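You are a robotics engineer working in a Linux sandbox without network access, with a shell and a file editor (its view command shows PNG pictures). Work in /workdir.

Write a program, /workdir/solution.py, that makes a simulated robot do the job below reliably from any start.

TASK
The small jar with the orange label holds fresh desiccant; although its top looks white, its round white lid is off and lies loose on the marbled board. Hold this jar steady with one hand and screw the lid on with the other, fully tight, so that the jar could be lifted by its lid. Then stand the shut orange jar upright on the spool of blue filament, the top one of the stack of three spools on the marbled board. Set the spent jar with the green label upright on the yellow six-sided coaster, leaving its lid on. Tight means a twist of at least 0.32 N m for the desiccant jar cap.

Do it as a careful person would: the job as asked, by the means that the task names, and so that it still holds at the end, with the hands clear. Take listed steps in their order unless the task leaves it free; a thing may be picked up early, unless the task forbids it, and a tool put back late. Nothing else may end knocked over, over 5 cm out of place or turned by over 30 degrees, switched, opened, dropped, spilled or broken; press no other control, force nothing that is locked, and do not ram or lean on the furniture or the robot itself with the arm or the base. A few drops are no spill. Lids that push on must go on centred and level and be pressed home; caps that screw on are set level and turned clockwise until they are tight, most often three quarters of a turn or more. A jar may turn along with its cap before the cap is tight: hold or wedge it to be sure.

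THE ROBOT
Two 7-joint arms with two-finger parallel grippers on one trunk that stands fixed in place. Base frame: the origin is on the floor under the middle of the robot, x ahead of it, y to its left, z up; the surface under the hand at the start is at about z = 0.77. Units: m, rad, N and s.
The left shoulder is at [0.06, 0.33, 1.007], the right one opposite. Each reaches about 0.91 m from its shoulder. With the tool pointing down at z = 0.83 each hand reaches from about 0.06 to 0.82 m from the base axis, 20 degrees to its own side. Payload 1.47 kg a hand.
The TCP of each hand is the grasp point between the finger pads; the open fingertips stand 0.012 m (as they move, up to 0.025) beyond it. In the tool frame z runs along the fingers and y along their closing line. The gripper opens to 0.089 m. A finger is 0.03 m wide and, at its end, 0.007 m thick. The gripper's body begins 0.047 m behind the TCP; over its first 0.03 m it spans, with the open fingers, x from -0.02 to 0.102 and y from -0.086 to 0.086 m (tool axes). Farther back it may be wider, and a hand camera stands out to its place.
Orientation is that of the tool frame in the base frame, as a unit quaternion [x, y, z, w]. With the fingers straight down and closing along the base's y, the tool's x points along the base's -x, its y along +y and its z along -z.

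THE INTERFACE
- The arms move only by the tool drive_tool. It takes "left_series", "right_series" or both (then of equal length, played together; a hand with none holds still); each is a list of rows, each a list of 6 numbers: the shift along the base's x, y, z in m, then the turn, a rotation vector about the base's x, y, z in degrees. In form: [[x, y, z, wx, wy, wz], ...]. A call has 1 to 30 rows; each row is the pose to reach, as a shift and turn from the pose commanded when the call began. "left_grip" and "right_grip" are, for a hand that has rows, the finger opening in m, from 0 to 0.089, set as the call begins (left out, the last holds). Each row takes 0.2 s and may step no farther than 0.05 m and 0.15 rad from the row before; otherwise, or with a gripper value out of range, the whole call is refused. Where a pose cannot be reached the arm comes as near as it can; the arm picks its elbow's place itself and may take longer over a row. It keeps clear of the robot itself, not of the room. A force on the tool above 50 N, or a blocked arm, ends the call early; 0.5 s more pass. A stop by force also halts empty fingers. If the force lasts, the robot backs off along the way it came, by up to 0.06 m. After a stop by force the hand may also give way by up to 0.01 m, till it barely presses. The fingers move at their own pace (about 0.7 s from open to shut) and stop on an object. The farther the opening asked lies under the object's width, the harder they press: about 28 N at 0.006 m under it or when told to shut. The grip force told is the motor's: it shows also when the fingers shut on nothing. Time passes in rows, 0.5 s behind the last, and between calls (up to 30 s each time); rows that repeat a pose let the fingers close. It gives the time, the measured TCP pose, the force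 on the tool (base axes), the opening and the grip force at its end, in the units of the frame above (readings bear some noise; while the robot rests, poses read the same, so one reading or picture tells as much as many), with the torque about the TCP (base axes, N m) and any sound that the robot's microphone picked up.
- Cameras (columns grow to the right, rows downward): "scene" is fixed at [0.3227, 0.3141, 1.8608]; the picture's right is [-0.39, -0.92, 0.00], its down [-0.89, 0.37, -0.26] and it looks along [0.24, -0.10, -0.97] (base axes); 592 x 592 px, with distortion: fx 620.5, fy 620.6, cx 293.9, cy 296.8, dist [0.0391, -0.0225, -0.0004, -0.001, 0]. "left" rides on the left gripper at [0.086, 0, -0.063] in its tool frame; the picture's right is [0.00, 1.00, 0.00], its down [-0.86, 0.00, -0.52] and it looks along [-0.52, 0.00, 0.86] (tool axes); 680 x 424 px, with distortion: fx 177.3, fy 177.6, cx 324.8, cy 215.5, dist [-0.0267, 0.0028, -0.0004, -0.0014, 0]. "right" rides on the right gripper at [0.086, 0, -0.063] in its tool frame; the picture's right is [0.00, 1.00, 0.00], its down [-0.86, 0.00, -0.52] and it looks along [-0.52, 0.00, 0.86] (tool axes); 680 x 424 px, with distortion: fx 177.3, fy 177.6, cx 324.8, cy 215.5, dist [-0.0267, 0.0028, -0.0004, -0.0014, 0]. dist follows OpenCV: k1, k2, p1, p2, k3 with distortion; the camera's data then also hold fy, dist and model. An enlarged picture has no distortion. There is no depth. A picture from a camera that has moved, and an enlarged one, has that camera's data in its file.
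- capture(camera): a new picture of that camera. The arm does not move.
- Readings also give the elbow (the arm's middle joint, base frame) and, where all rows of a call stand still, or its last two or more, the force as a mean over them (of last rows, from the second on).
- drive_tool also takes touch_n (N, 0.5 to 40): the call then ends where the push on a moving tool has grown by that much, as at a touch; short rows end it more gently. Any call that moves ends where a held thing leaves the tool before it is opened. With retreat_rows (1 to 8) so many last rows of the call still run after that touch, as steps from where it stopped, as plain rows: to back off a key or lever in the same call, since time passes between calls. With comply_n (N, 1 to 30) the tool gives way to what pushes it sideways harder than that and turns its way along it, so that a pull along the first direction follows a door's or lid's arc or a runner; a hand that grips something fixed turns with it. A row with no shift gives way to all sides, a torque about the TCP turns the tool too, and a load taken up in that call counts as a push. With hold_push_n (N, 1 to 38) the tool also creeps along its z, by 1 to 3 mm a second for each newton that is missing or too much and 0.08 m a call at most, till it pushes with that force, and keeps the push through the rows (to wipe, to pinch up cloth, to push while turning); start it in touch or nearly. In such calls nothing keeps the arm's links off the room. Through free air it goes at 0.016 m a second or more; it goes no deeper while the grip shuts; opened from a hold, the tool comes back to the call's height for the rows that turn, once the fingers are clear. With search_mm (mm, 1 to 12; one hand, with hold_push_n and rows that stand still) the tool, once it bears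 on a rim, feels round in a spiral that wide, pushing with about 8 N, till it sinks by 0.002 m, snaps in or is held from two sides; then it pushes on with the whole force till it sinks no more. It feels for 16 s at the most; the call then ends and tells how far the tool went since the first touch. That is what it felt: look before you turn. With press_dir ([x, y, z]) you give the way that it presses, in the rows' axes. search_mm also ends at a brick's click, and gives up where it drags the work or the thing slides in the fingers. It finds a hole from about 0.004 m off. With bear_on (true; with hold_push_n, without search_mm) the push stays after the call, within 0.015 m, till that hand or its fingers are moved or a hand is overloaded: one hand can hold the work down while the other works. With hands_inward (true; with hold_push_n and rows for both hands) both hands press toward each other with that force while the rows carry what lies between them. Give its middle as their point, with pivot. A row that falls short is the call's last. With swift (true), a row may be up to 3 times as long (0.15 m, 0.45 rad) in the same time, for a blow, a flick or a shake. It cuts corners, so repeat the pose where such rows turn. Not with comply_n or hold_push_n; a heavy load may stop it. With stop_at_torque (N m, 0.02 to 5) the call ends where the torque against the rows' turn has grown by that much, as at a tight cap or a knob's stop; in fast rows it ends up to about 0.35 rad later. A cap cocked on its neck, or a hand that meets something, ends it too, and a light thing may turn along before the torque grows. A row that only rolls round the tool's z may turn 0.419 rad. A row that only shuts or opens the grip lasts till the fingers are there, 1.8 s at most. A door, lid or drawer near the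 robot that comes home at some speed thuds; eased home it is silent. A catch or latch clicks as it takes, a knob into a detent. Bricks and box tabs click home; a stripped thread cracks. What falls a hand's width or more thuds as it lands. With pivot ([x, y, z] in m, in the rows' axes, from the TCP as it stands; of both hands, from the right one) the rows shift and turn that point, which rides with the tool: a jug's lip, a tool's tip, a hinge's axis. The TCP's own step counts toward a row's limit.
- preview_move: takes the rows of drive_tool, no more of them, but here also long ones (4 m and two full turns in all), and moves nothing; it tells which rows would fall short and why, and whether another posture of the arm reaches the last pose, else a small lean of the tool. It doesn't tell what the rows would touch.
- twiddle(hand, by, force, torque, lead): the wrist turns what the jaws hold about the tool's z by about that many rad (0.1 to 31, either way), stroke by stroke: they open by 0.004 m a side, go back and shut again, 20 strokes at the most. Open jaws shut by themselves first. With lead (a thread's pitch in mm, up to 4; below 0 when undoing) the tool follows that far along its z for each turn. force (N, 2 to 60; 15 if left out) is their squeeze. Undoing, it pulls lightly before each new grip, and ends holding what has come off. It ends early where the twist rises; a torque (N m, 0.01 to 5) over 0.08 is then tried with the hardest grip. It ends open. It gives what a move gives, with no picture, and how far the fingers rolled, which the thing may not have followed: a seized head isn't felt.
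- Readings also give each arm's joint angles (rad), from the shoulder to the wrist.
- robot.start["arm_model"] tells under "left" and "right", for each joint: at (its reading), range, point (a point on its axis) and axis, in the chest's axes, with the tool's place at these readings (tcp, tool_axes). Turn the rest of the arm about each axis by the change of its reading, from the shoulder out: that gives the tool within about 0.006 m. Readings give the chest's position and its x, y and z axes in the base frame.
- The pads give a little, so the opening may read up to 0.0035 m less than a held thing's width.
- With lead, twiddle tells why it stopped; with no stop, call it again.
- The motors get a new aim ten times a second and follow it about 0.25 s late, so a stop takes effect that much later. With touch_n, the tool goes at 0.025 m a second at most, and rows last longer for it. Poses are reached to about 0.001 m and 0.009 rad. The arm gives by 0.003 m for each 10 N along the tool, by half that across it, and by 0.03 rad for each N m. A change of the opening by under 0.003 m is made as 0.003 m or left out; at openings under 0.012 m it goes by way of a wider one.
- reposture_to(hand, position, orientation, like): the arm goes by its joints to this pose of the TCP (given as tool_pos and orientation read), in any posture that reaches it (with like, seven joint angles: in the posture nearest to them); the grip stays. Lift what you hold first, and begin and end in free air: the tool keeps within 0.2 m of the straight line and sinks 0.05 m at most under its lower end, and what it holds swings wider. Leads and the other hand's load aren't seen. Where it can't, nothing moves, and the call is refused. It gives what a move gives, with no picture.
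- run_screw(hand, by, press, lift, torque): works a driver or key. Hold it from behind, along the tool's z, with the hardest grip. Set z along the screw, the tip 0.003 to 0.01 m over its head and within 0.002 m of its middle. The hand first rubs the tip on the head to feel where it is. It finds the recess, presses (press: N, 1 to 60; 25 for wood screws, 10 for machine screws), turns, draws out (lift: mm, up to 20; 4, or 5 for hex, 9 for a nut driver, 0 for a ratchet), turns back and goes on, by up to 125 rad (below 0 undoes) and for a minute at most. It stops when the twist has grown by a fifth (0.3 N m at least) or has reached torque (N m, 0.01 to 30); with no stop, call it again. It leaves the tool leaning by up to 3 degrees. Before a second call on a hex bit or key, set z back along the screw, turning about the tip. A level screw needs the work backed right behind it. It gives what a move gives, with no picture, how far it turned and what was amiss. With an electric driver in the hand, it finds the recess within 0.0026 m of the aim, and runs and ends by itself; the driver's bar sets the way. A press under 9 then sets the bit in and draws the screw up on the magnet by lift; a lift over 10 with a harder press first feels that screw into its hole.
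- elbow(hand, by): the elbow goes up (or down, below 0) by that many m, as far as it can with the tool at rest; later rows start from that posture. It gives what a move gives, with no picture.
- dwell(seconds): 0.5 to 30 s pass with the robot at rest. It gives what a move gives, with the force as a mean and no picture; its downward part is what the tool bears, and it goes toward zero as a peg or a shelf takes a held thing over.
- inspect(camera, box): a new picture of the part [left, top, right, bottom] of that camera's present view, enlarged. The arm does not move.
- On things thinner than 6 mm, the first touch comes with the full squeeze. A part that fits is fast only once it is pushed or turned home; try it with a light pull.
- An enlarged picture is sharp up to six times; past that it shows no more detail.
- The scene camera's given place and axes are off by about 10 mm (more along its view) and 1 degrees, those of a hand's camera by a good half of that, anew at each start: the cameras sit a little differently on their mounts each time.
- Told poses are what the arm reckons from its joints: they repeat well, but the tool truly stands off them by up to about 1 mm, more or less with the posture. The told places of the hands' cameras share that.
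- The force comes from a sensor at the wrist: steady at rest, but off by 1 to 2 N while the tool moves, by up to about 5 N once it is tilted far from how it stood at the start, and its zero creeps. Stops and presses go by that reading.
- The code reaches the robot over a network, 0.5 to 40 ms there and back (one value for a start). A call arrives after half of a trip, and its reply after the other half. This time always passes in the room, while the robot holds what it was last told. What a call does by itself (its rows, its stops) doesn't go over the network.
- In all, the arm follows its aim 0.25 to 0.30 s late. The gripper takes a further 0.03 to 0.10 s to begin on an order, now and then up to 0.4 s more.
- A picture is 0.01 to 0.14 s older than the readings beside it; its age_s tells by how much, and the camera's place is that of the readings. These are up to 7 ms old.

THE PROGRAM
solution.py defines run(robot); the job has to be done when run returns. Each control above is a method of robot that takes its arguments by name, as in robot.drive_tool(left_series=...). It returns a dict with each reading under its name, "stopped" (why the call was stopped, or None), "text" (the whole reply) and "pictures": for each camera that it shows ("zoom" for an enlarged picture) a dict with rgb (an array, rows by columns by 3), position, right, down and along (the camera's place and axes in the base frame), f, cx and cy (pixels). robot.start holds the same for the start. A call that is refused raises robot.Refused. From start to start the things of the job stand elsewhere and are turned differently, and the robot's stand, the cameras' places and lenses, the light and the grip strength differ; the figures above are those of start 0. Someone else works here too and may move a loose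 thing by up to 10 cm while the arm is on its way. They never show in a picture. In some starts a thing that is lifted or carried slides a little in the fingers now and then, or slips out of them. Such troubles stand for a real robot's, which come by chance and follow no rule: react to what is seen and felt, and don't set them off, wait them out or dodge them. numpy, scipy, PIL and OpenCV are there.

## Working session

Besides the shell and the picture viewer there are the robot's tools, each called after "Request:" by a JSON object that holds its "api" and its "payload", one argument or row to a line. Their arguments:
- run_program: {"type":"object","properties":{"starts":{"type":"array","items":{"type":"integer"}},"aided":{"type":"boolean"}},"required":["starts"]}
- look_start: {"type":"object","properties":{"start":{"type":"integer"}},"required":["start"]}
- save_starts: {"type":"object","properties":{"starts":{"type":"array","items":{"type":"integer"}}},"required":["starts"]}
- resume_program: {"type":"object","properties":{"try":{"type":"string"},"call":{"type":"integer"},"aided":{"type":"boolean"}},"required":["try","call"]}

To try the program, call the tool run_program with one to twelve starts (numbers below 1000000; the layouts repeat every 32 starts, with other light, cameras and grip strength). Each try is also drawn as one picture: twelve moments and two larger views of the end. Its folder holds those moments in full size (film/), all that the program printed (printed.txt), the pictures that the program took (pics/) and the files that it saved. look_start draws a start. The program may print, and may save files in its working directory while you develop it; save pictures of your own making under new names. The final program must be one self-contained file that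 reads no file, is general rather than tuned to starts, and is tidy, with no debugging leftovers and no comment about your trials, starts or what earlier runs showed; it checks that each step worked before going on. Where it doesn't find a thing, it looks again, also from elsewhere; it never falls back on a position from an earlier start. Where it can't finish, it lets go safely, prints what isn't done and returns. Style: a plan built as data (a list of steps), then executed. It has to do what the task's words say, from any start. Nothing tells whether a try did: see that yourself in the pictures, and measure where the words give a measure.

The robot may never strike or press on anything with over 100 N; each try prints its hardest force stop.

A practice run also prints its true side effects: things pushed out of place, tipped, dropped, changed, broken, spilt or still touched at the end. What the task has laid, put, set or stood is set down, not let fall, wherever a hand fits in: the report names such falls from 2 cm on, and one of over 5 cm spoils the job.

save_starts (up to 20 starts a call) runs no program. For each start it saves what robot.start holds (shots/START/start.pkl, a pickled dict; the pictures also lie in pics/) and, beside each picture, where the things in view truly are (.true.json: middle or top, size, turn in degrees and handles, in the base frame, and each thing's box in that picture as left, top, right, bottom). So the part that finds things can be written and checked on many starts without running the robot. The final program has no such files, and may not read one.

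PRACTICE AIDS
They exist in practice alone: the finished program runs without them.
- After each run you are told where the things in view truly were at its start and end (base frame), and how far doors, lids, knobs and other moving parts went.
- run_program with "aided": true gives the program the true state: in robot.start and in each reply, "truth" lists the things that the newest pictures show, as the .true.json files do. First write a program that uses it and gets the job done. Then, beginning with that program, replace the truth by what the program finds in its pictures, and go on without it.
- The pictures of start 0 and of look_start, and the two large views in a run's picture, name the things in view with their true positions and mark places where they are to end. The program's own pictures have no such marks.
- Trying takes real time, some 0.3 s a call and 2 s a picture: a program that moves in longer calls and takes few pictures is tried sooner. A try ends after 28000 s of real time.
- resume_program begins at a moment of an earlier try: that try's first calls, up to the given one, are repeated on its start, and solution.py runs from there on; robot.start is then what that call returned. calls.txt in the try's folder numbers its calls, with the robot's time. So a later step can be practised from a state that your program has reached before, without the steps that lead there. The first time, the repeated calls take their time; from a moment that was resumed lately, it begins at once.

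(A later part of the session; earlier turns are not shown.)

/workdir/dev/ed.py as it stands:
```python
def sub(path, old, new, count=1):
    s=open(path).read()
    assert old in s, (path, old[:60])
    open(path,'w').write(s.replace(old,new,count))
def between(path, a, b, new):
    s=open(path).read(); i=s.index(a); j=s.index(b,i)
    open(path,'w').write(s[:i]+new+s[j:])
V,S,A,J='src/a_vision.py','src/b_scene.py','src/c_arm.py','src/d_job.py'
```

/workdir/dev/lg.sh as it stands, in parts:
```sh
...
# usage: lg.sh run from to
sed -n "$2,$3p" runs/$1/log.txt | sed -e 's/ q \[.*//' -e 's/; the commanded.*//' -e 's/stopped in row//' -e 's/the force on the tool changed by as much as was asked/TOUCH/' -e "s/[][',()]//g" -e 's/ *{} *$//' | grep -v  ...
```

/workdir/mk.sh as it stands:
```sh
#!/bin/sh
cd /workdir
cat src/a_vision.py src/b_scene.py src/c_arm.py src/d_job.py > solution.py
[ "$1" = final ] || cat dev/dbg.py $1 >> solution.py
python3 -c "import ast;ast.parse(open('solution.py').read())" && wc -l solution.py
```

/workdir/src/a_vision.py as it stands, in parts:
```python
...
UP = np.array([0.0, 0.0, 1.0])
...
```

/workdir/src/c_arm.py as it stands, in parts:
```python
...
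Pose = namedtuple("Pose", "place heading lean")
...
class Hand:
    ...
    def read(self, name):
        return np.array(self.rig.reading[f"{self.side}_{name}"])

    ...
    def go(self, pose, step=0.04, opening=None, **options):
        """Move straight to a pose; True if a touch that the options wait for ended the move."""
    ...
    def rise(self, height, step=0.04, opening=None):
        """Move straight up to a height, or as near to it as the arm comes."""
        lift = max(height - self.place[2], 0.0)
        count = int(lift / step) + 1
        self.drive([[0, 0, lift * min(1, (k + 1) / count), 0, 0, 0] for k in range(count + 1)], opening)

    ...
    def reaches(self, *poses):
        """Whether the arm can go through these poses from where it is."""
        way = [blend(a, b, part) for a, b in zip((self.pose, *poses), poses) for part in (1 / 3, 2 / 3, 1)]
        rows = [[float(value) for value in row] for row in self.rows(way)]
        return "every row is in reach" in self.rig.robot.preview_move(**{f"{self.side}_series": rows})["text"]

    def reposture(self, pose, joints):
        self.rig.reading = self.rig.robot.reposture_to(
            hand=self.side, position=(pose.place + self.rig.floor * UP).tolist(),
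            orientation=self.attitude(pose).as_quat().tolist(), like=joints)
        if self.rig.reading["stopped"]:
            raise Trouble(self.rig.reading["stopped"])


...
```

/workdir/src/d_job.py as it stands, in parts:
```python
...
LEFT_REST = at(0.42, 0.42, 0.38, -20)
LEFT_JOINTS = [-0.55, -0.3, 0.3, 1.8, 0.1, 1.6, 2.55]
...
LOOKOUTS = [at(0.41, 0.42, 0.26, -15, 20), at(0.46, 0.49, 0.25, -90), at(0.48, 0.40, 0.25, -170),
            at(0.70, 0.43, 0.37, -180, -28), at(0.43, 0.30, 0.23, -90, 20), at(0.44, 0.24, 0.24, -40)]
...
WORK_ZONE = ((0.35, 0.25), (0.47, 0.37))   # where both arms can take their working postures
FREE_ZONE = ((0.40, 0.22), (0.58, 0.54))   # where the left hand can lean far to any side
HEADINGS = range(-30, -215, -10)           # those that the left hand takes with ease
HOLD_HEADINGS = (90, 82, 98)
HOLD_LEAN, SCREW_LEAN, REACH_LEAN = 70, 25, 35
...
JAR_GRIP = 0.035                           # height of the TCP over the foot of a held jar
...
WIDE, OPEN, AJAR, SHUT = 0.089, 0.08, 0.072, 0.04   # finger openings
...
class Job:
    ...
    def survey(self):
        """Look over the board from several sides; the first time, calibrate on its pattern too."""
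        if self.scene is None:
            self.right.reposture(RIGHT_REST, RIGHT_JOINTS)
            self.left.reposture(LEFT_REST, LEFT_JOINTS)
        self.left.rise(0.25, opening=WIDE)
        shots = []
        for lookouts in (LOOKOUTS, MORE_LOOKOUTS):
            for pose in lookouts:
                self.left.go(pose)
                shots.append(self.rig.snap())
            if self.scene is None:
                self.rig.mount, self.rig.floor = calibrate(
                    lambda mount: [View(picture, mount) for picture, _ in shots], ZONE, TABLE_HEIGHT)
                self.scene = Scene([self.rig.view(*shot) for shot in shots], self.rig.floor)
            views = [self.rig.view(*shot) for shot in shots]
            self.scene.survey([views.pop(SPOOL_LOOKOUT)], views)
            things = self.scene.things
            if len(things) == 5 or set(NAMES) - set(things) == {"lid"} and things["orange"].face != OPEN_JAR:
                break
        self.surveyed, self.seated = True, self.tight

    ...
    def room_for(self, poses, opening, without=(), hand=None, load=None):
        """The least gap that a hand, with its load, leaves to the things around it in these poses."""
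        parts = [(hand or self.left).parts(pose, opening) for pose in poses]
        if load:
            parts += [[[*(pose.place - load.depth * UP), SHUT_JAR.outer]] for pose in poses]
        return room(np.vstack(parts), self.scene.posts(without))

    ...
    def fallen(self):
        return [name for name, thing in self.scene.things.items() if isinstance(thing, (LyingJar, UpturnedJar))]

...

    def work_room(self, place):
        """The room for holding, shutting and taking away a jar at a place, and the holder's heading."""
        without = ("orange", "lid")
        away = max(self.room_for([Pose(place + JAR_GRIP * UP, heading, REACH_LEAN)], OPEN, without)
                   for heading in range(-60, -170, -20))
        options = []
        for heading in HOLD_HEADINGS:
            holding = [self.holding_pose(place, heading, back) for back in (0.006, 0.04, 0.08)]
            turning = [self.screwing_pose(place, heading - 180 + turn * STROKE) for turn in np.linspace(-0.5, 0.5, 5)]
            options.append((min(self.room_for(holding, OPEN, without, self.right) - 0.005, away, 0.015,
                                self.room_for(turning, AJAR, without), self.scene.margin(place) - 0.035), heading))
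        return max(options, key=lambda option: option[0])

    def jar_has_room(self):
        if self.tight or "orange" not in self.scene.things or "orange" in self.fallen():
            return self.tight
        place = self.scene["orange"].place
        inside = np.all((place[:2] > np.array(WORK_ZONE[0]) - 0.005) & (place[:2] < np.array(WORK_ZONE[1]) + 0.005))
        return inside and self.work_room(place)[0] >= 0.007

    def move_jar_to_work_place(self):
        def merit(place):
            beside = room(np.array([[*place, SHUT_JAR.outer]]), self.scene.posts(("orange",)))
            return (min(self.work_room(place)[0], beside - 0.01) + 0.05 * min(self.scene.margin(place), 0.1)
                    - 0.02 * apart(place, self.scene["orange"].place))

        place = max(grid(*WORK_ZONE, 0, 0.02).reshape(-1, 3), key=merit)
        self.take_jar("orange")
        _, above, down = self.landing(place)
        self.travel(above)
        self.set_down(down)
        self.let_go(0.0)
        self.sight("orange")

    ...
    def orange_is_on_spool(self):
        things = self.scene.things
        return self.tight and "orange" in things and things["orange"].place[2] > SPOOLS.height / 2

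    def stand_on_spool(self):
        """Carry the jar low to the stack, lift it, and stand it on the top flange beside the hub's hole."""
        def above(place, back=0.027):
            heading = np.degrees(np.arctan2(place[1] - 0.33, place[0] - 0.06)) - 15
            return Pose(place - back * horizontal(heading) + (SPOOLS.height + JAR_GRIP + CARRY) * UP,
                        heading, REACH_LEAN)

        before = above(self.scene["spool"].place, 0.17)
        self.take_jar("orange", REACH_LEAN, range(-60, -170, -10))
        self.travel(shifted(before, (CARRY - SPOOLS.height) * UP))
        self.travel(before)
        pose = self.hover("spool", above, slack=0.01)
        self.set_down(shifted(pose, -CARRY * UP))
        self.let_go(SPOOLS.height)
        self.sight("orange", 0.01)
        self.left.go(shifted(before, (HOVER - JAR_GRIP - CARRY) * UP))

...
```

```bash
cd /workdir; head -22 runs/019_start17/printed.txt | cut -c1-150; n=$(grep -n "^! " runs/019_start17/log.txt | head -1 | cut -d: -f1); sed -n "$((n-22)),$((n+16))p" runs/019_start17/log.txt | grep -v " cap \|search\|tilt" | sed -e "s/[][',()]//g" -e 's/left hand out of reach approached as far as the arm can//' | cut -c1-260
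```

```text
   survey {'orange': ([0.374, 0.365], 'Th', 0.059), 'green': ([0.5, 0.419], 'Th', 0.062)}
the lid is tight after 265 degrees, at 0.56 N m
drop orange [0.63 0.41 0.26]
   survey {'green': ([0.5, 0.419], 'Th', 0.062), 'orange': ([0.638, 0.364], 'Ly', 126.0)}
   survey {'green': ([0.5, 0.419], 'Th', 0.062), 'orange': ([0.442, 0.22], 'Ly', 90.0)}
   survey {'orange': ([0.439, 0.216], 'Th', 0.062), 'green': ([0.5, 0.419], 'Th', 0.062)}
  -> [('jar', [440, 217, 815], 36.0, 0), ('jar', [500, 420, 815], -90.0, 0), ('ter', [396, 551, 789], -60.0, 0), ('cap', [440, 217, 842], 26.0, 0), ('
drop green [0.58 0.35 0.1 ]
   survey {'orange': ([0.439, 0.216], 'Th', 0.062), 'green': ([0.561, 0.363], 'Ly', 342.0)}
   find the things the left hand did not get where it was sent
   survey {'orange': ([0.439, 0.216], 'Th', 0.062), 'green': ([0.54, 0.381], 'Ly', 342.0)}
   find the things the left hand did not get where it was sent
   survey {'orange': ([0.439, 0.216], 'Th', 0.062), 'green': ([0.54, 0.381], 'Ly', 342.0)}
   find the things the left hand did not get where it was sent
   survey {'orange': ([0.439, 0.216], 'Th', 0.062), 'green': ([0.54, 0.381], 'Ly', 342.0)}
   find the things the left hand did not get where it was sent
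   survey {'orange': ([0.439, 0.216], 'Th', 0.062), 'green': ([0.54, 0.381], 'Ly', 342.0)}
   find the things the left hand did not get where it was sent
   survey {'orange': ([0.439, 0.216], 'Th', 0.062), 'green': ([0.54, 0.381], 'Ly', 342.0)}
   find the things the left hand did not get where it was sent
   survey {'orange': ([0.439, 0.216], 'Th', 0.062), 'green': ([0.54, 0.381], 'Ly', 342.0)}
   find the things the left hand did not get where it was sent
  changed 0.000 of 11486
> best_heading 0.072 -18.0
< best_heading -165.0
  #219 t355.7 l 0.5402 0.3798 0.8804 w 0.058 F 0.5 0.0 1.2 Tz 0.03 -0.07 {}   q -2.3 -0.4 2.3 2.8 0.1 -0.9 0.4
  changed 0.000 of 11486
  #221 t359.7 l 0.5399 0.3807 0.8213 w 0.0576 F 0.0 0.0 1.8 Tz 0.03 -0.09 {touch_n: 3} stopped in row 17 left hand: the force on the tool changed by as much as was asked; the commanded pose now l  q -2.4 -0.7 2.4 2.7 0.1 -1.1 0.5
  changed 0.000 of 11486
> let_go 0.0
  #223 t360.7 l 0.54 0.3806 0.8213 w 0.0716 F 0.1 -0.2 2.1 Tz 0.05 -0.09 {left_grip: 0.072}   q -2.4 -0.7 2.4 2.7 0.1 -1.1 0.5
  #224 t362.4 l 0.5392 0.3802 0.8908 w 0.0716 F 0.4 -0.1 1.9 Tz 0.04 -0.07 {}   q -2.2 -0.4 2.2 2.8 0.1 -0.9 0.3
> survey
  #225 t364.0 l 0.5394 0.3803 1.0356 w 0.0888 F 0.4 -0.1 2.1 Tz 0.04 -0.06 {left_grip: 0.089}   q -2.1 0.4 2.4 2.6 1.2 -0.7 -1.1
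  #226 t370.4 l 0.4101 0.4202 1.047 w 0.0888 F -0.2 0.0 0.3 Tz 0.02 -0.12 {}   q -2.1 0.5 2.1 2.0 2.8 -1.1 -0.2
  #228 t373.6 l 0.4607 0.4897 1.0356 w 0.0888 F 0.1 0.1 0.4 Tz 0.01 -0.11 {}   q -1.2 0.8 1.4 1.4 2.4 -1.6 -1.3
  #230 t376.8 l 0.4792 0.3999 1.0364 w 0.0888 F 0.0 0.3 0.5 Tz 0.02 -0.1 {}   q -1.0 0.8 1.5 1.5 2.4 -1.6 -2.5
  #232 t378.4 l 0.5889 0.4148 1.0957 w 0.0888 F 0.4 0.1 0.7 Tz 0.01 -0.1 {}  : row 4 row 4: joint 6 7 at its end 1 is at the shoulder; short by 0.019 m and 0.035 rad q -0.3 0.8 0.7 0.5 2.6 -1.7 -3.0
! survey the left hand did not get where it was sent
> recover
  #233 t379.2 l 0.5889 0.4148 1.0958 w 0.0888 F 0.2 -0.2 0.6 Tz 0.02 -0.05 {left_grip: 0.0888}   q -0.3 0.8 0.7 0.5 2.6 -1.7 -3.0
  #234 t380.2 l 0.5889 0.4148 1.0957 w 0.0888 F 0.3 -0.2 0.6 Tz 0.02 -0.08 {}   q -0.3 0.8 0.7 0.5 2.6 -1.7 -3.0
> survey
  #235 t381.1 l 0.5889 0.4148 1.0957 w 0.0888 F 0.2 -0.2 0.6 Tz 0.02 -0.09 {left_grip: 0.089}   q -0.3 0.8 0.7 0.5 2.6 -1.7 -3.0
  #236 t386.7 l 0.4098 0.4199 1.0461 w 0.0888 F -0.1 0.0 0.5 Tz 0.01 -0.08 {}   q -2.2 0.4 2.1 2.0 2.9 -1.1 -0.3
  #238 t389.9 l 0.4605 0.4902 1.0352 w 0.0888 F -0.1 0.3 0.5 Tz 0.02 -0.12 {}   q -1.2 0.8 1.5 1.4 2.4 -1.6 -1.3
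  #240 t393.1 l 0.4793 0.4002 1.0359 w 0.0888 F 0.1 0.3 0.4 Tz 0.01 -0.13 {}   q -1.0 0.8 1.5 1.5 2.4 -1.6 -2.5
  #242 t394.8 l 0.588 0.4144 1.0951 w 0.0888 F 0.1 0.0 0.5 Tz 0.02 -0.08 {}  : row 4 row 4: joint 6 7 at its end 1 is at the shoulder; short by 0.021 m and 0.035 rad q -0.3 0.8 0.7 0.5 2.6 -1.6 -3.0
! survey the left hand did not get where it was sent
> recover
  #243 t395.6 l 0.5879 0.4145 1.0949 w 0.0888 F 0.2 0.1 0.5 Tz 0.01 -0.09 {left_grip: 0.0888}   q -0.3 0.8 0.7 0.5 2.6 -1.6 -3.0
  #244 t396.5 l 0.5879 0.4145 1.0949 w 0.0888 F -0.1 0.0 0.8 Tz 0.02 -0.08 {}   q -0.3 0.8 0.7 0.5 2.6 -1.6 -3.0
```

```bash
cd /workdir; cat > /tmp/e.py <<'EOF'
exec(open('dev/ed.py').read())
sub(J,'''        self.left.rise(0.25, opening=WIDE)
''','''        self.left.rise(0.25, opening=WIDE)
        if not self.left.reaches(*LOOKOUTS):
            if self.left.reaches(LEFT_REST):
                self.left.go(LEFT_REST)
            self.left.reposture(LEFT_REST, LEFT_JOINTS)
''')
between(J,'    def work_room(self','        options = []','''    def leaning_room(self, place):
        """The room for taking the orange jar at a place with the lean that the spool needs."""
        return max(self.room_for([Pose(place + JAR_GRIP * UP, heading, REACH_LEAN)], OPEN, ("orange", "lid"))
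                   for heading in LEAN_HEADINGS[::2])

    def work_room(self, place):
        """The room for holding, shutting and taking away a jar at a place, and the holder's heading."""
        without, away = ("orange", "lid"), self.leaning_room(place)
''')
between(J,'    def jar_has_room(self','    def move_jar_to_work_place','''    def jar_has_room(self):
        """Whether the orange jar stands where the hands can do what is left to do with it."""
        if "orange" not in self.scene.things or "orange" in self.fallen():
            return False
        place = self.scene["orange"].place
        if self.tight:
            return self.orange_is_on_spool() or place[0] < FREE_ZONE[1][0] + 0.02 and self.leaning_room(place) > 0.002
        inside = np.all((place[:2] > np.array(WORK_ZONE[0]) - 0.005) & (place[:2] < np.array(WORK_ZONE[1]) + 0.005))
        return inside and self.work_room(place)[0] >= 0.007

''')
sub(J,'REACH_LEAN, range(-60, -170, -10))','REACH_LEAN, LEAN_HEADINGS)')
sub(J,'HOLD_HEADINGS = (90, 82, 98)','LEAN_HEADINGS = range(-60, -170, -10)      # the same while it leans\nHOLD_HEADINGS = (90, 82, 98)')
EOF
python3 /tmp/e.py; ./mk.sh
```

```text
1341 solution.py
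```

Request:
{"api": "run_program", "payload": {
  "starts": [36,37,38,39,40,41,42,43,44,45,46,47]
}}

```text
start 36: the program ran to its end; ended at 204 s after 165 calls; force stops 0; side effects: none; picture: runs/020_start36/film.png
truly, at the start (base frame, m): desiccant jar middle [0.361, 0.31, 0.815], turned -105.0 degrees; filament spool middle [0.815, 0.382, 0.951], turned -10.0 degrees; desiccant jar middle [0.5, 0.42, 0.815], turned -90.0 degrees; hexagon coaster middle [0.604, 0.364, 0.789], turned 79.0 degrees; desiccant jar cap middle [0.5, 0.42, 0.842], turned -90.0 degrees; first filament printer head middle [0.646, 0.07, 0.945], slid to 0.0 (shut 0.0, open 0.235); first filament printer home button middle [0.494, -0.105, 0.821], slid to -0.0 (shut 0.0, open 0.003); memory stick middle [0.523, 0.03, 0.812], turned 90.0 degrees; first filament printer heat button middle [0.494, -0.131, 0.821], slid to -0.0 (shut 0.0, open 0.003); desiccant jar cap middle [0.39, 0.2, 0.792], turned -90.0 degrees; first filament printer feed tube middle [0.697, -0.025, 0.977]; first filament printer feed button middle [0.494, -0.156, 0.821], slid to -0.0 (shut 0.0, open 0.003); first filament printer print button middle [0.494, -0.182, 0.821], slid to -0.0 (shut 0.0, open 0.003); first filament printer first levelling wheel middle [0.62, 0.035, 0.853], turned to 0.0 degrees (shut -90.0, open 90.0); first filament printer gantry middle [0.707, 0.029, 0.962], slid to -0.0004 (shut -0.012, open 0.2); first filament printer extruder lever middle [0.731, 0.065, 1.011], turned to 0.0 degrees (shut 0.0, open 40.0)
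truly, at the end (base frame, m): desiccant jar middle [0.788, 0.387, 1.013], turned -47.0 degrees; filament spool middle [0.815, 0.382, 0.951], turned -10.0 degrees; desiccant jar middle [0.602, 0.365, 0.822], turned -90.0 degrees; hexagon coaster middle [0.604, 0.364, 0.789], turned 79.0 degrees; memory stick middle [0.523, 0.03, 0.812], turned 90.0 degrees; first filament printer first levelling wheel middle [0.62, 0.035, 0.853], turned to 0.0 degrees (shut -90.0, open 90.0); first filament printer head middle [0.646, 0.07, 0.945], slid to 0.0 (shut 0.0, open 0.235); first filament printer second levelling wheel middle [0.62, -0.141, 0.853], turned to 0.0 degrees (shut -90.0, open 90.0); desiccant jar cap middle [0.602, 0.365, 0.849], turned -90.0 degrees; first filament printer power switch middle [0.605, -0.198, 0.838], turned to -9.0 degrees (shut -9.0, open 9.0); first filament printer feed tube middle [0.697, -0.025, 0.977]; first filament printer middle [0.68, -0.012, 1.098], turned -90.0 degrees; desiccant jar cap middle [0.788, 0.387, 1.04], turned 63.0 degrees; first filament printer gantry middle [0.707, 0.029, 0.962], slid to -0.0004 (shut -0.012, open 0.2); build plate middle [0.693, -0.053, 0.886], turned -90.0 degrees; first filament printer bed middle [0.705, -0.053, 0.876], slid to 0.0 (shut -0.07, open 0.125)
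truly, parts that move: first filament printer head slides from 0 (shut) to 235 (open) mm: 0 at the start, 0 to 0 on the way, 0 at the end; first filament printer home button slides from 0 (shut) to 3 (open) mm: -0 at the start, -0 to -0 on the way, -0 at the end; first filament printer heat button slides from 0 (shut) to 3 (open) mm: -0 at the start, -0 to -0 on the way, -0 at the end; first filament printer feed button slides from 0 (shut) to 3 (open) mm: -0 at the start, -0 to -0 on the way, -0 at the end; first filament printer print button slides from 0 (shut) to 3 (open) mm: -0 at the start, -0 to -0 on the way, -0 at the end; first filament printer first levelling wheel turns from -90 (shut) to 90 (open) degrees: 0 at the start, 0 to 0 on the way, 0 at the end; first filament printer gantry slides from -12 (shut) to 200 (open) mm: -0.4 at the start, -0.4 to -0.4 on the way, -0.4 at the end; first filament printer extruder lever turns from 0 (shut) to 40 (open) degrees: 0 at the start, 0 to 0 on the way, 0 at the end
the lid is tight after 267 degrees, at 0.57 N m
all done
calls 165 real 1398

start 37: the program ran to its end; ended at 215 s after 166 calls; force stops 0; side effects: none; picture: runs/020_start37/film.png
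truly, at the start (base frame, m): desiccant jar middle [0.415, 0.302, 0.815], turned 70.0 degrees; filament spool middle [0.815, 0.382, 0.951], turned -10.0 degrees; desiccant jar middle [0.5, 0.42, 0.815], turned -90.0 degrees; hexagon coaster middle [0.475, 0.573, 0.789], turned 153.0 degrees; first filament printer head middle [0.646, 0.07, 0.945], slid to 0.0 (shut 0.0, open 0.235); memory stick middle [0.523, 0.03, 0.812], turned 90.0 degrees; first filament printer home button middle [0.494, -0.105, 0.821], slid to -0.0 (shut 0.0, open 0.003); desiccant jar cap middle [0.39, 0.2, 0.792], turned -90.0 degrees; first filament printer feed tube middle [0.697, -0.025, 0.977]; first filament printer heat button middle [0.494, -0.131, 0.821], slid to -0.0 (shut 0.0, open 0.003); first filament printer feed button middle [0.494, -0.156, 0.821], slid to -0.0 (shut 0.0, open 0.003); first filament printer gantry middle [0.707, 0.029, 0.962], slid to -0.0004 (shut -0.012, open 0.2)
truly, at the end (base frame, m): desiccant jar middle [0.789, 0.387, 1.013], turned 129.0 degrees; filament spool middle [0.815, 0.382, 0.951], turned -10.0 degrees; desiccant jar middle [0.475, 0.572, 0.822], turned -90.0 degrees; hexagon coaster middle [0.475, 0.573, 0.789], turned 153.0 degrees; first filament printer home button middle [0.494, -0.105, 0.821], slid to -0.0 (shut 0.0, open 0.003); first filament printer heat button middle [0.494, -0.131, 0.821], slid to -0.0 (shut 0.0, open 0.003); first filament printer feed button middle [0.494, -0.156, 0.821], slid to -0.0 (shut 0.0, open 0.003); memory stick middle [0.523, 0.03, 0.812], turned 90.0 degrees; first filament printer print button middle [0.494, -0.182, 0.821], slid to -0.0 (shut 0.0, open 0.003); first filament printer stop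 button middle [0.494, -0.207, 0.821], slid to -0.0 (shut 0.0, open 0.003); first filament printer first levelling wheel middle [0.62, 0.035, 0.853], turned to 0.0 degrees (shut -90.0, open 90.0); first filament printer head middle [0.646, 0.07, 0.945], slid to 0.0 (shut 0.0, open 0.235); desiccant jar cap middle [0.475, 0.572, 0.849], turned -90.0 degrees; first filament printer second levelling wheel middle [0.62, -0.141, 0.853], turned to 0.0 degrees (shut -90.0, open 90.0); first filament printer feed tube middle [0.697, -0.025, 0.977]; first filament printer middle [0.68, -0.012, 1.098], turned -90.0 degrees
truly, parts that move: first filament printer head slides from 0 (shut) to 235 (open) mm: 0 at the start, 0 to 0 on the way, 0 at the end; first filament printer home button slides from 0 (shut) to 3 (open) mm: -0 at the start, -0 to -0 on the way, -0 at the end; first filament printer heat button slides from 0 (shut) to 3 (open) mm: -0 at the start, -0 to -0 on the way, -0 at the end; first filament printer feed button slides from 0 (shut) to 3 (open) mm: -0 at the start, -0 to -0 on the way, -0 at the end; first filament printer gantry slides from -12 (shut) to 200 (open) mm: -0.4 at the start, -0.4 to -0.4 on the way, -0.4 at the end; first filament printer print button slides from 0 (shut) to 3 (open) mm: -0 at the start, -0 to -0 on the way, -0 at the end; first filament printer stop button slides from 0 (shut) to 3 (open) mm: -0 at the start, -0 to -0 on the way, -0 at the end; first filament printer file button slides from 0 (shut) to 3 (open) mm: -0 at the start, -0 to -0 on the way, -0 at the end
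the lid is tight after 265 degrees, at 0.56 N m
all done
calls 166 real 1444

start 38: the program ran to its end; ended at 295 s after 244 calls; force stops 0; side effects: none; picture: runs/020_start38/film.png
truly, at the start (base frame, m): desiccant jar middle [0.407, 0.388, 0.815], turned 23.0 degrees; filament spool middle [0.815, 0.382, 0.951], turned -10.0 degrees; desiccant jar middle [0.5, 0.42, 0.815], turned -90.0 degrees; hexagon coaster middle [0.486, 0.549, 0.789], turned -151.0 degrees; first filament printer head middle [0.646, 0.07, 0.945], slid to 0.0 (shut 0.0, open 0.235); first filament printer feed tube middle [0.697, -0.025, 0.977]; first filament printer home button middle [0.494, -0.105, 0.821], slid to -0.0 (shut 0.0, open 0.003); first filament printer gantry middle [0.707, 0.029, 0.962], slid to -0.0004 (shut -0.012, open 0.2); memory stick middle [0.523, 0.03, 0.812], turned 90.0 degrees; first filament printer extruder lever middle [0.731, 0.065, 1.011], turned to 0.0 degrees (shut 0.0, open 40.0); first filament printer heat button middle [0.494, -0.131, 0.821], slid to -0.0 (shut 0.0, open 0.003); first filament printer first levelling wheel middle [0.62, 0.035, 0.853], turned to 0.0 degrees (shut -90.0, open 90.0); first filament printer feed button middle [0.494, -0.156, 0.821], slid to -0.0 (shut 0.0, open 0.003); first filament printer middle [0.68, -0.012, 1.098], turned -90.0 degrees; first filament printer print button middle [0.494, -0.182, 0.821], slid to -0.0 (shut 0.0, open 0.003); desiccant jar cap middle [0.5, 0.42, 0.842], turned -90.0 degrees
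truly, at the end (base frame, m): desiccant jar middle [0.79, 0.387, 1.013], turned 102.0 degrees; filament spool middle [0.815, 0.382, 0.951], turned -10.0 degrees; desiccant jar middle [0.487, 0.549, 0.822], turned -92.0 degrees; hexagon coaster middle [0.486, 0.549, 0.789], turned -151.0 degrees; first filament printer home button middle [0.494, -0.105, 0.821], slid to -0.0 (shut 0.0, open 0.003); first filament printer heat button middle [0.494, -0.131, 0.821], slid to -0.0 (shut 0.0, open 0.003); first filament printer feed button middle [0.494, -0.156, 0.821], slid to -0.0 (shut 0.0, open 0.003); memory stick middle [0.523, 0.03, 0.812], turned 90.0 degrees; first filament printer print button middle [0.494, -0.182, 0.821], slid to -0.0 (shut 0.0, open 0.003); first filament printer stop button middle [0.494, -0.207, 0.821], slid to -0.0 (shut 0.0, open 0.003); first filament printer file button middle [0.52, -0.21, 0.836], slid to -0.0 (shut 0.0, open 0.003); first filament printer first levelling wheel middle [0.62, 0.035, 0.853], turned to 0.0 degrees (shut -90.0, open 90.0); first filament printer head middle [0.646, 0.07, 0.945], slid to 0.0 (shut 0.0, open 0.235); desiccant jar cap middle [0.487, 0.549, 0.849], turned -92.0 degrees; first filament printer second levelling wheel middle [0.62, -0.141, 0.853], turned to 0.0 degrees (shut -90.0, open 90.0); first filament printer power switch middle [0.605, -0.198, 0.838], turned to -9.0 degrees (shut -9.0, open 9.0)
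truly, parts that move: first filament printer head slides from 0 (shut) to 235 (open) mm: 0 at the start, 0 to 0 on the way, 0 at the end; first filament printer home button slides from 0 (shut) to 3 (open) mm: -0 at the start, -0 to -0 on the way, -0 at the end; first filament printer gantry slides from -12 (shut) to 200 (open) mm: -0.4 at the start, -0.4 to -0.4 on the way, -0.4 at the end; first filament printer extruder lever turns from 0 (shut) to 40 (open) degrees: 0 at the start, 0 to 0 on the way, 0 at the end; first filament printer heat button slides from 0 (shut) to 3 (open) mm: -0 at the start, -0 to -0 on the way, -0 at the end; first filament printer first levelling wheel turns from -90 (shut) to 90 (open) degrees: 0 at the start, 0 to 0 on the way, 0 at the end; first filament printer feed button slides from 0 (shut) to 3 (open) mm: -0 at the start, -0 to -0 on the way, -0 at the end; first filament printer print button slides from 0 (shut) to 3 (open) mm: -0 at the start, -0 to -0 on the way, -0 at the end
stand the orange jar where both hands can work: the orange jar is not in the hand
the lid is tight after 269 degrees, at 0.59 N m
stand the orange jar on the blue spool: the orange jar has slid in the fingers
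all done
calls 244 real 1901

start 39: the program ran to its end; ended at 232 s after 189 calls; force stops 0; side effects: none; picture: runs/020_start39/film.png
truly, at the start (base frame, m): desiccant jar middle [0.325, 0.437, 0.815], turned 74.0 degrees; filament spool middle [0.765, 0.432, 0.951], turned -10.0 degrees; desiccant jar middle [0.45, 0.47, 0.815], turned -90.0 degrees; hexagon coaster middle [0.436, 0.613, 0.789], turned -81.0 degrees; first filament printer head middle [0.596, 0.12, 0.945], slid to 0.0 (shut 0.0, open 0.235); first filament printer feed tube middle [0.647, 0.025, 0.977]; first filament printer home button middle [0.444, -0.055, 0.821], slid to -0.0 (shut 0.0, open 0.003); first filament printer heat button middle [0.444, -0.081, 0.821], slid to -0.0 (shut 0.0, open 0.003); first filament printer feed button middle [0.444, -0.106, 0.821], slid to -0.0 (shut 0.0, open 0.003); first filament printer gantry middle [0.657, 0.079, 0.962], slid to -0.0004 (shut -0.012, open 0.2); first filament printer print button middle [0.444, -0.132, 0.821], slid to -0.0 (shut 0.0, open 0.003); first filament printer extruder lever middle [0.681, 0.115, 1.011], turned to 0.0 degrees (shut 0.0, open 40.0); memory stick middle [0.473, 0.08, 0.812], turned 90.0 degrees; first filament printer file button middle [0.47, -0.16, 0.836], slid to -0.0 (shut 0.0, open 0.003); first filament printer stop button middle [0.444, -0.157, 0.821], slid to -0.0 (shut 0.0, open 0.003); first filament printer middle [0.63, 0.038, 1.098], turned -90.0 degrees
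truly, at the end (base frame, m): desiccant jar middle [0.735, 0.435, 1.013], turned 157.0 degrees; filament spool middle [0.765, 0.432, 0.951], turned -10.0 degrees; desiccant jar middle [0.437, 0.612, 0.822], turned -90.0 degrees; hexagon coaster middle [0.436, 0.613, 0.789], turned -81.0 degrees; first filament printer home button middle [0.444, -0.055, 0.821], slid to -0.0 (shut 0.0, open 0.003); first filament printer heat button middle [0.444, -0.081, 0.821], slid to -0.0 (shut 0.0, open 0.003); first filament printer feed button middle [0.444, -0.106, 0.821], slid to -0.0 (shut 0.0, open 0.003); first filament printer print button middle [0.444, -0.132, 0.821], slid to -0.0 (shut 0.0, open 0.003); first filament printer stop button middle [0.444, -0.157, 0.821], slid to -0.0 (shut 0.0, open 0.003); first filament printer file button middle [0.47, -0.16, 0.836], slid to -0.0 (shut 0.0, open 0.003); memory stick middle [0.473, 0.08, 0.812], turned 90.0 degrees; first filament printer second levelling wheel middle [0.57, -0.091, 0.853], turned to 0.0 degrees (shut -90.0, open 90.0); first filament printer power switch middle [0.555, -0.148, 0.838], turned to -9.0 degrees (shut -9.0, open 9.0); first filament printer first levelling wheel middle [0.57, 0.085, 0.853], turned to 0.0 degrees (shut -90.0, open 90.0); first filament printer head middle [0.596, 0.12, 0.945], slid to 0.0 (shut 0.0, open 0.235); first filament printer feed tube middle [0.647, 0.025, 0.977]
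truly, parts that move: first filament printer head slides from 0 (shut) to 235 (open) mm: 0 at the start, 0 to 0 on the way, 0 at the end; first filament printer home button slides from 0 (shut) to 3 (open) mm: -0 at the start, -0 to -0 on the way, -0 at the end; first filament printer heat button slides from 0 (shut) to 3 (open) mm: -0 at the start, -0 to -0 on the way, -0 at the end; first filament printer feed button slides from 0 (shut) to 3 (open) mm: -0 at the start, -0 to -0 on the way, -0 at the end; first filament printer gantry slides from -12 (shut) to 200 (open) mm: -0.4 at the start, -0.4 to -0.4 on the way, -0.4 at the end; first filament printer print button slides from 0 (shut) to 3 (open) mm: -0 at the start, -0 to -0 on the way, -0 at the end; first filament printer extruder lever turns from 0 (shut) to 40 (open) degrees: 0 at the start, 0 to 0 on the way, 0 at the end; first filament printer file button slides from 0 (shut) to 3 (open) mm: -0 at the start, -0 to -0 on the way, -0 at the end
the lid is tight after 272 degrees, at 0.75 N m
all done
calls 189 real 1652

start 40: the program ran to its end; ended at 233 s after 188 calls; force stops 0; side effects: none; picture: runs/020_start40/film.png
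truly, at the start (base frame, m): desiccant jar middle [0.418, 0.377, 0.815], turned -157.0 degrees; filament spool middle [0.815, 0.382, 0.951], turned -10.0 degrees; desiccant jar middle [0.5, 0.42, 0.815], turned -90.0 degrees; hexagon coaster middle [0.479, 0.524, 0.789], turned 159.0 degrees; first filament printer head middle [0.646, 0.07, 0.945], slid to 0.0 (shut 0.0, open 0.235); first filament printer home button middle [0.494, -0.105, 0.821], slid to -0.0 (shut 0.0, open 0.003); first filament printer feed tube middle [0.697, -0.025, 0.977]; first filament printer heat button middle [0.494, -0.131, 0.821], slid to -0.0 (shut 0.0, open 0.003); memory stick middle [0.523, 0.03, 0.812], turned 90.0 degrees; first filament printer feed button middle [0.494, -0.156, 0.821], slid to -0.0 (shut 0.0, open 0.003)
truly, at the end (base frame, m): desiccant jar middle [0.787, 0.387, 1.013], turned -69.0 degrees; filament spool middle [0.815, 0.382, 0.951], turned -10.0 degrees; desiccant jar middle [0.479, 0.525, 0.822], turned -90.0 degrees; hexagon coaster middle [0.479, 0.524, 0.789], turned 159.0 degrees; first filament printer home button middle [0.494, -0.105, 0.821], slid to -0.0 (shut 0.0, open 0.003); first filament printer heat button middle [0.494, -0.131, 0.821], slid to -0.0 (shut 0.0, open 0.003); first filament printer feed button middle [0.494, -0.156, 0.821], slid to -0.0 (shut 0.0, open 0.003); memory stick middle [0.523, 0.03, 0.812], turned 90.0 degrees; first filament printer print button middle [0.494, -0.182, 0.821], slid to -0.0 (shut 0.0, open 0.003); first filament printer stop button middle [0.494, -0.207, 0.821], slid to -0.0 (shut 0.0, open 0.003); first filament printer file button middle [0.52, -0.21, 0.836], slid to -0.0 (shut 0.0, open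 0.003); desiccant jar cap middle [0.479, 0.525, 0.849], turned -90.0 degrees; first filament printer first levelling wheel middle [0.62, 0.035, 0.853], turned to 0.0 degrees (shut -90.0, open 90.0); first filament printer head middle [0.646, 0.07, 0.945], slid to 0.0 (shut 0.0, open 0.235); first filament printer second levelling wheel middle [0.62, -0.141, 0.853], turned to 0.0 degrees (shut -90.0, open 90.0); first filament printer power switch middle [0.605, -0.198, 0.838], turned to -9.0 degrees (shut -9.0, open 9.0)
truly, parts that move: first filament printer head slides from 0 (shut) to 235 (open) mm: 0 at the start, 0 to 0 on the way, 0 at the end; first filament printer home button slides from 0 (shut) to 3 (open) mm: -0 at the start, -0 to -0 on the way, -0 at the end; first filament printer heat button slides from 0 (shut) to 3 (open) mm: -0 at the start, -0 to -0 on the way, -0 at the end; first filament printer feed button slides from 0 (shut) to 3 (open) mm: -0 at the start, -0 to -0 on the way, -0 at the end; first filament printer print button slides from 0 (shut) to 3 (open) mm: -0 at the start, -0 to -0 on the way, -0 at the end; first filament printer stop button slides from 0 (shut) to 3 (open) mm: -0 at the start, -0 to -0 on the way, -0 at the end; first filament printer file button slides from 0 (shut) to 3 (open) mm: -0 at the start, -0 to -0 on the way, -0 at the end; first filament printer first levelling wheel turns from -90 (shut) to 90 (open) degrees: 0 at the start, 0 to 0 on the way, 0 at the end
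the lid is tight after 265 degrees, at 0.56 N m
all done
calls 188 real 1573

start 41: the program ran to its end; ended at 206 s after 167 calls; force stops 0; side effects: none; picture: runs/020_start41/film.png
truly, at the start (base frame, m): desiccant jar middle [0.455, 0.323, 0.815], turned -36.0 degrees; filament spool middle [0.865, 0.382, 0.951], turned -10.0 degrees; desiccant jar middle [0.55, 0.42, 0.815], turned -90.0 degrees; hexagon coaster middle [0.597, 0.303, 0.789], turned -37.0 degrees; desktop computer middle [0.1, 0.865, 1.005], turned 0.0 degrees; desktop computer power button middle [0.31, 0.776, 0.891], slid to -0.0 (shut 0.0, open 0.003); home key middle [0.177, 0.705, 0.791], slid to -0.0 (shut 0.0, open 0.003); end key middle [0.203, 0.705, 0.791], slid to -0.0 (shut 0.0, open 0.003); slice key middle [0.177, 0.686, 0.791], slid to -0.0 (shut 0.0, open 0.003); print key middle [0.203, 0.686, 0.791], slid to -0.0 (shut 0.0, open 0.003); mute key middle [0.23, 0.705, 0.791], slid to -0.0 (shut 0.0, open 0.003); copy key middle [0.177, 0.667, 0.791], slid to -0.0 (shut 0.0, open 0.003); paste key middle [0.203, 0.667, 0.791], slid to -0.0 (shut 0.0, open 0.003); lock key middle [0.23, 0.686, 0.791], slid to -0.0 (shut 0.0, open 0.003); delete key middle [0.133, 0.705, 0.791], slid to -0.0 (shut 0.0, open 0.003); bar key middle [0.138, 0.686, 0.791], slid to -0.0 (shut 0.0, open 0.003)
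truly, at the end (base frame, m): desiccant jar middle [0.839, 0.386, 1.013], turned 42.0 degrees; filament spool middle [0.865, 0.382, 0.951], turned -10.0 degrees; desiccant jar middle [0.596, 0.304, 0.822], turned -90.0 degrees; hexagon coaster middle [0.597, 0.303, 0.789], turned -37.0 degrees; memory stick middle [0.573, 0.03, 0.812], turned 90.0 degrees; first filament printer stop button middle [0.544, -0.207, 0.821], slid to -0.0 (shut 0.0, open 0.003); first filament printer file button middle [0.57, -0.21, 0.836], slid to -0.0 (shut 0.0, open 0.003); desiccant jar cap middle [0.596, 0.304, 0.849], turned -90.0 degrees; first filament printer first levelling wheel middle [0.67, 0.035, 0.853], turned to 0.0 degrees (shut -90.0, open 90.0); first filament printer head middle [0.696, 0.07, 0.945], slid to 0.0 (shut 0.0, open 0.235); first filament printer second levelling wheel middle [0.67, -0.141, 0.853], turned to 0.0 degrees (shut -90.0, open 90.0); first filament printer power switch middle [0.655, -0.198, 0.838], turned to -9.0 degrees (shut -9.0, open 9.0); first filament printer feed tube middle [0.747, -0.025, 0.977]; first filament printer middle [0.73, -0.012, 1.098], turned -90.0 degrees; desiccant jar cap middle [0.839, 0.386, 1.04], turned 84.0 degrees; first filament printer gantry middle [0.757, 0.029, 0.962], slid to -0.0004 (shut -0.012, open 0.2)
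truly, parts that move: desktop computer power button slides from 0 (shut) to 3 (open) mm: -0 at the start, -0 to -0 on the way, -0 at the end; home key slides from 0 (shut) to 3 (open) mm: -0 at the start, -0 to -0 on the way, -0 at the end; end key slides from 0 (shut) to 3 (open) mm: -0 at the start, -0 to -0 on the way, -0 at the end; slice key slides from 0 (shut) to 3 (open) mm: -0 at the start, -0 to -0 on the way, -0 at the end; print key slides from 0 (shut) to 3 (open) mm: -0 at the start, -0 to -0 on the way, -0 at the end; mute key slides from 0 (shut) to 3 (open) mm: -0 at the start, -0 to -0 on the way, -0 at the end; copy key slides from 0 (shut) to 3 (open) mm: -0 at the start, -0 to -0 on the way, -0 at the end; paste key slides from 0 (shut) to 3 (open) mm: -0 at the start, -0 to -0 on the way, -0 at the end
the lid is tight after 266 degrees, at 0.58 N m
all done
calls 167 real 1372

start 42: the program ran to its end; ended at 235 s after 195 calls; force stops 0; side effects: none; picture: runs/020_start42/film.png
truly, at the start (base frame, m): desiccant jar middle [0.406, 0.377, 0.815], turned -110.0 degrees; filament spool middle [0.815, 0.382, 0.951], turned -10.0 degrees; desiccant jar middle [0.5, 0.42, 0.815], turned -90.0 degrees; hexagon coaster middle [0.585, 0.529, 0.789], turned 9.0 degrees; first filament printer head middle [0.646, 0.07, 0.945], slid to 0.0 (shut 0.0, open 0.235); desiccant jar cap middle [0.5, 0.42, 0.842], turned -90.0 degrees; desiccant jar cap middle [0.39, 0.2, 0.792], turned -90.0 degrees; memory stick middle [0.523, 0.03, 0.812], turned 90.0 degrees; first filament printer home button middle [0.494, -0.105, 0.821], slid to -0.0 (shut 0.0, open 0.003); first filament printer feed tube middle [0.697, -0.025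, 0.977]; first filament printer heat button middle [0.494, -0.131, 0.821], slid to -0.0 (shut 0.0, open 0.003)
truly, at the end (base frame, m): desiccant jar middle [0.787, 0.386, 1.013], turned -24.0 degrees; filament spool middle [0.815, 0.382, 0.951], turned -10.0 degrees; desiccant jar middle [0.584, 0.528, 0.822], turned -90.0 degrees; hexagon coaster middle [0.585, 0.529, 0.789], turned 9.0 degrees; first filament printer home button middle [0.494, -0.105, 0.821], slid to -0.0 (shut 0.0, open 0.003); first filament printer heat button middle [0.494, -0.131, 0.821], slid to -0.0 (shut 0.0, open 0.003); first filament printer feed button middle [0.494, -0.156, 0.821], slid to -0.0 (shut 0.0, open 0.003); memory stick middle [0.523, 0.03, 0.812], turned 90.0 degrees; first filament printer print button middle [0.494, -0.182, 0.821], slid to -0.0 (shut 0.0, open 0.003); first filament printer stop button middle [0.494, -0.207, 0.821], slid to -0.0 (shut 0.0, open 0.003); first filament printer file button middle [0.52, -0.21, 0.836], slid to -0.0 (shut 0.0, open 0.003); first filament printer first levelling wheel middle [0.62, 0.035, 0.853], turned to 0.0 degrees (shut -90.0, open 90.0); first filament printer head middle [0.646, 0.07, 0.945], slid to 0.0 (shut 0.0, open 0.235); first filament printer second levelling wheel middle [0.62, -0.141, 0.853], turned to 0.0 degrees (shut -90.0, open 90.0); first filament printer power switch middle [0.605, -0.198, 0.838], turned to -9.0 degrees (shut -9.0, open 9.0); desiccant jar cap middle [0.584, 0.528, 0.849], turned -90.0 degrees
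truly, parts that move: first filament printer head slides from 0 (shut) to 235 (open) mm: 0 at the start, 0 to 0 on the way, 0 at the end; first filament printer home button slides from 0 (shut) to 3 (open) mm: -0 at the start, -0 to -0 on the way, -0 at the end; first filament printer heat button slides from 0 (shut) to 3 (open) mm: -0 at the start, -0 to -0 on the way, -0 at the end; first filament printer feed button slides from 0 (shut) to 3 (open) mm: -0 at the start, -0 to -0 on the way, -0 at the end; first filament printer print button slides from 0 (shut) to 3 (open) mm: -0 at the start, -0 to -0 on the way, -0 at the end; first filament printer stop button slides from 0 (shut) to 3 (open) mm: -0 at the start, -0 to -0 on the way, -0 at the end; first filament printer file button slides from 0 (shut) to 3 (open) mm: -0 at the start, -0 to -0 on the way, -0 at the end; first filament printer first levelling wheel turns from -90 (shut) to 90 (open) degrees: 0 at the start, 0 to 0 on the way, 0 at the end
the lid is tight after 273 degrees, at 0.82 N m
all done
calls 195 real 1594

start 43: the program ran to its end; ended at 211 s after 170 calls; force stops 0; side effects: none; picture: runs/020_start43/film.png
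truly, at the start (base frame, m): desiccant jar middle [0.359, 0.26, 0.815], turned -174.0 degrees; filament spool middle [0.815, 0.382, 0.951], turned -10.0 degrees; desiccant jar middle [0.5, 0.42, 0.815], turned -90.0 degrees; hexagon coaster middle [0.605, 0.52, 0.789], turned -83.0 degrees; first filament printer head middle [0.646, 0.07, 0.945], slid to 0.0 (shut 0.0, open 0.235); desiccant jar cap middle [0.39, 0.2, 0.792], turned -90.0 degrees; memory stick middle [0.523, 0.03, 0.812], turned 90.0 degrees; first filament printer home button middle [0.494, -0.105, 0.821], slid to -0.0 (shut 0.0, open 0.003); first filament printer feed tube middle [0.697, -0.025, 0.977]; first filament printer heat button middle [0.494, -0.131, 0.821], slid to -0.0 (shut 0.0, open 0.003); first filament printer first levelling wheel middle [0.62, 0.035, 0.853], turned to 0.0 degrees (shut -90.0, open 90.0); first filament printer extruder lever middle [0.731, 0.065, 1.011], turned to 0.0 degrees (shut 0.0, open 40.0)
truly, at the end (base frame, m): desiccant jar middle [0.788, 0.386, 1.013], turned -115.0 degrees; filament spool middle [0.815, 0.382, 0.951], turned -10.0 degrees; desiccant jar middle [0.605, 0.521, 0.822], turned -92.0 degrees; hexagon coaster middle [0.605, 0.52, 0.789], turned -83.0 degrees; first filament printer home button middle [0.494, -0.105, 0.821], slid to -0.0 (shut 0.0, open 0.003); first filament printer heat button middle [0.494, -0.131, 0.821], slid to -0.0 (shut 0.0, open 0.003); first filament printer feed button middle [0.494, -0.156, 0.821], slid to -0.0 (shut 0.0, open 0.003); memory stick middle [0.523, 0.03, 0.812], turned 90.0 degrees; first filament printer print button middle [0.494, -0.182, 0.821], slid to -0.0 (shut 0.0, open 0.003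); first filament printer stop button middle [0.494, -0.207, 0.821], slid to -0.0 (shut 0.0, open 0.003); first filament printer file button middle [0.52, -0.21, 0.836], slid to -0.0 (shut 0.0, open 0.003); first filament printer first levelling wheel middle [0.62, 0.035, 0.853], turned to 0.0 degrees (shut -90.0, open 90.0); first filament printer head middle [0.646, 0.07, 0.945], slid to 0.0 (shut 0.0, open 0.235); first filament printer second levelling wheel middle [0.62, -0.141, 0.853], turned to 0.0 degrees (shut -90.0, open 90.0); first filament printer power switch middle [0.605, -0.198, 0.838], turned to -9.0 degrees (shut -9.0, open 9.0); first filament printer feed tube middle [0.697, -0.025, 0.977]
truly, parts that move: first filament printer head slides from 0 (shut) to 235 (open) mm: 0 at the start, 0 to 0 on the way, 0 at the end; first filament printer home button slides from 0 (shut) to 3 (open) mm: -0 at the start, -0 to -0 on the way, -0 at the end; first filament printer heat button slides from 0 (shut) to 3 (open) mm: -0 at the start, -0 to -0 on the way, -0 at the end; first filament printer first levelling wheel turns from -90 (shut) to 90 (open) degrees: 0 at the start, 0 to 0 on the way, 0 at the end; first filament printer extruder lever turns from 0 (shut) to 40 (open) degrees: 0 at the start, 0 to 0 on the way, 0 at the end; first filament printer feed button slides from 0 (shut) to 3 (open) mm: -0 at the start, -0 to -0 on the way, -0 at the end; first filament printer print button slides from 0 (shut) to 3 (open) mm: -0 at the start, -0 to -0 on the way, -0 at the end; first filament printer stop button slides from 0 (shut) to 3 (open) mm: -0 at the start, -0 to -0 on the way, -0 at the end
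the lid is tight after 265 degrees, at 0.57 N m
all done
calls 170 real 1519

start 44: the program ran to its end; ended at 223 s after 193 calls; force stops 0; side effects: none; picture: runs/020_start44/film.png
truly, at the start (base frame, m): desiccant jar middle [0.404, 0.397, 0.815], turned 39.0 degrees; filament spool middle [0.815, 0.382, 0.951], turned -10.0 degrees; desiccant jar middle [0.5, 0.42, 0.815], turned -90.0 degrees; hexagon coaster middle [0.391, 0.536, 0.789], turned -97.0 degrees; first filament printer head middle [0.646, 0.07, 0.945], slid to 0.0 (shut 0.0, open 0.235); first filament printer feed tube middle [0.697, -0.025, 0.977]; first filament printer home button middle [0.494, -0.105, 0.821], slid to -0.0 (shut 0.0, open 0.003); first filament printer gantry middle [0.707, 0.029, 0.962], slid to -0.0004 (shut -0.012, open 0.2); memory stick middle [0.523, 0.03, 0.812], turned 90.0 degrees; first filament printer extruder lever middle [0.731, 0.065, 1.011], turned to 0.0 degrees (shut 0.0, open 40.0); first filament printer heat button middle [0.494, -0.131, 0.821], slid to -0.0 (shut 0.0, open 0.003); first filament printer first levelling wheel middle [0.62, 0.035, 0.853], turned to 0.0 degrees (shut -90.0, open 90.0); first filament printer feed button middle [0.494, -0.156, 0.821], slid to -0.0 (shut 0.0, open 0.003); first filament printer middle [0.68, -0.012, 1.098], turned -90.0 degrees; first filament printer print button middle [0.494, -0.182, 0.821], slid to -0.0 (shut 0.0, open 0.003); first filament printer file button middle [0.52, -0.21, 0.836], slid to -0.0 (shut 0.0, open 0.003)
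truly, at the end (base frame, m): desiccant jar middle [0.786, 0.388, 1.013], turned 127.0 degrees; filament spool middle [0.815, 0.382, 0.951], turned -10.0 degrees; desiccant jar middle [0.392, 0.537, 0.822], turned -90.0 degrees; hexagon coaster middle [0.391, 0.536, 0.789], turned -97.0 degrees; first filament printer home button middle [0.494, -0.105, 0.821], slid to -0.0 (shut 0.0, open 0.003); memory stick middle [0.523, 0.03, 0.812], turned 90.0 degrees; desiccant jar cap middle [0.392, 0.537, 0.849], turned -90.0 degrees; first filament printer first levelling wheel middle [0.62, 0.035, 0.853], turned to 0.0 degrees (shut -90.0, open 90.0); first filament printer head middle [0.646, 0.07, 0.945], slid to 0.0 (shut 0.0, open 0.235); first filament printer second levelling wheel middle [0.62, -0.141, 0.853], turned to 0.0 degrees (shut -90.0, open 90.0); first filament printer feed tube middle [0.697, -0.025, 0.977]; first filament printer middle [0.68, -0.012, 1.098], turned -90.0 degrees; desiccant jar cap middle [0.786, 0.388, 1.04], turned 95.0 degrees; first filament printer gantry middle [0.707, 0.029, 0.962], slid to -0.0004 (shut -0.012, open 0.2); build plate middle [0.693, -0.053, 0.886], turned -90.0 degrees; first filament printer bed middle [0.705, -0.053, 0.876], slid to 0.0 (shut -0.07, open 0.125)
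truly, parts that move: first filament printer head slides from 0 (shut) to 235 (open) mm: 0 at the start, 0 to 0 on the way, 0 at the end; first filament printer home button slides from 0 (shut) to 3 (open) mm: -0 at the start, -0 to -0 on the way, -0 at the end; first filament printer gantry slides from -12 (shut) to 200 (open) mm: -0.4 at the start, -0.4 to -0.4 on the way, -0.4 at the end; first filament printer extruder lever turns from 0 (shut) to 40 (open) degrees: 0 at the start, 0 to 0 on the way, 0 at the end; first filament printer heat button slides from 0 (shut) to 3 (open) mm: -0 at the start, -0 to -0 on the way, -0 at the end; first filament printer first levelling wheel turns from -90 (shut) to 90 (open) degrees: 0 at the start, 0 to 0 on the way, 0 at the end; first filament printer feed button slides from 0 (shut) to 3 (open) mm: -0 at the start, -0 to -0 on the way, -0 at the end; first filament printer print button slides from 0 (shut) to 3 (open) mm: -0 at the start, -0 to -0 on the way, -0 at the end
the lid is tight after 265 degrees, at 0.56 N m
all done
calls 193 real 1589

start 45: the program ran to its end; ended at 223 s after 191 calls; force stops 0; side effects: none; picture: runs/020_start45/film.png
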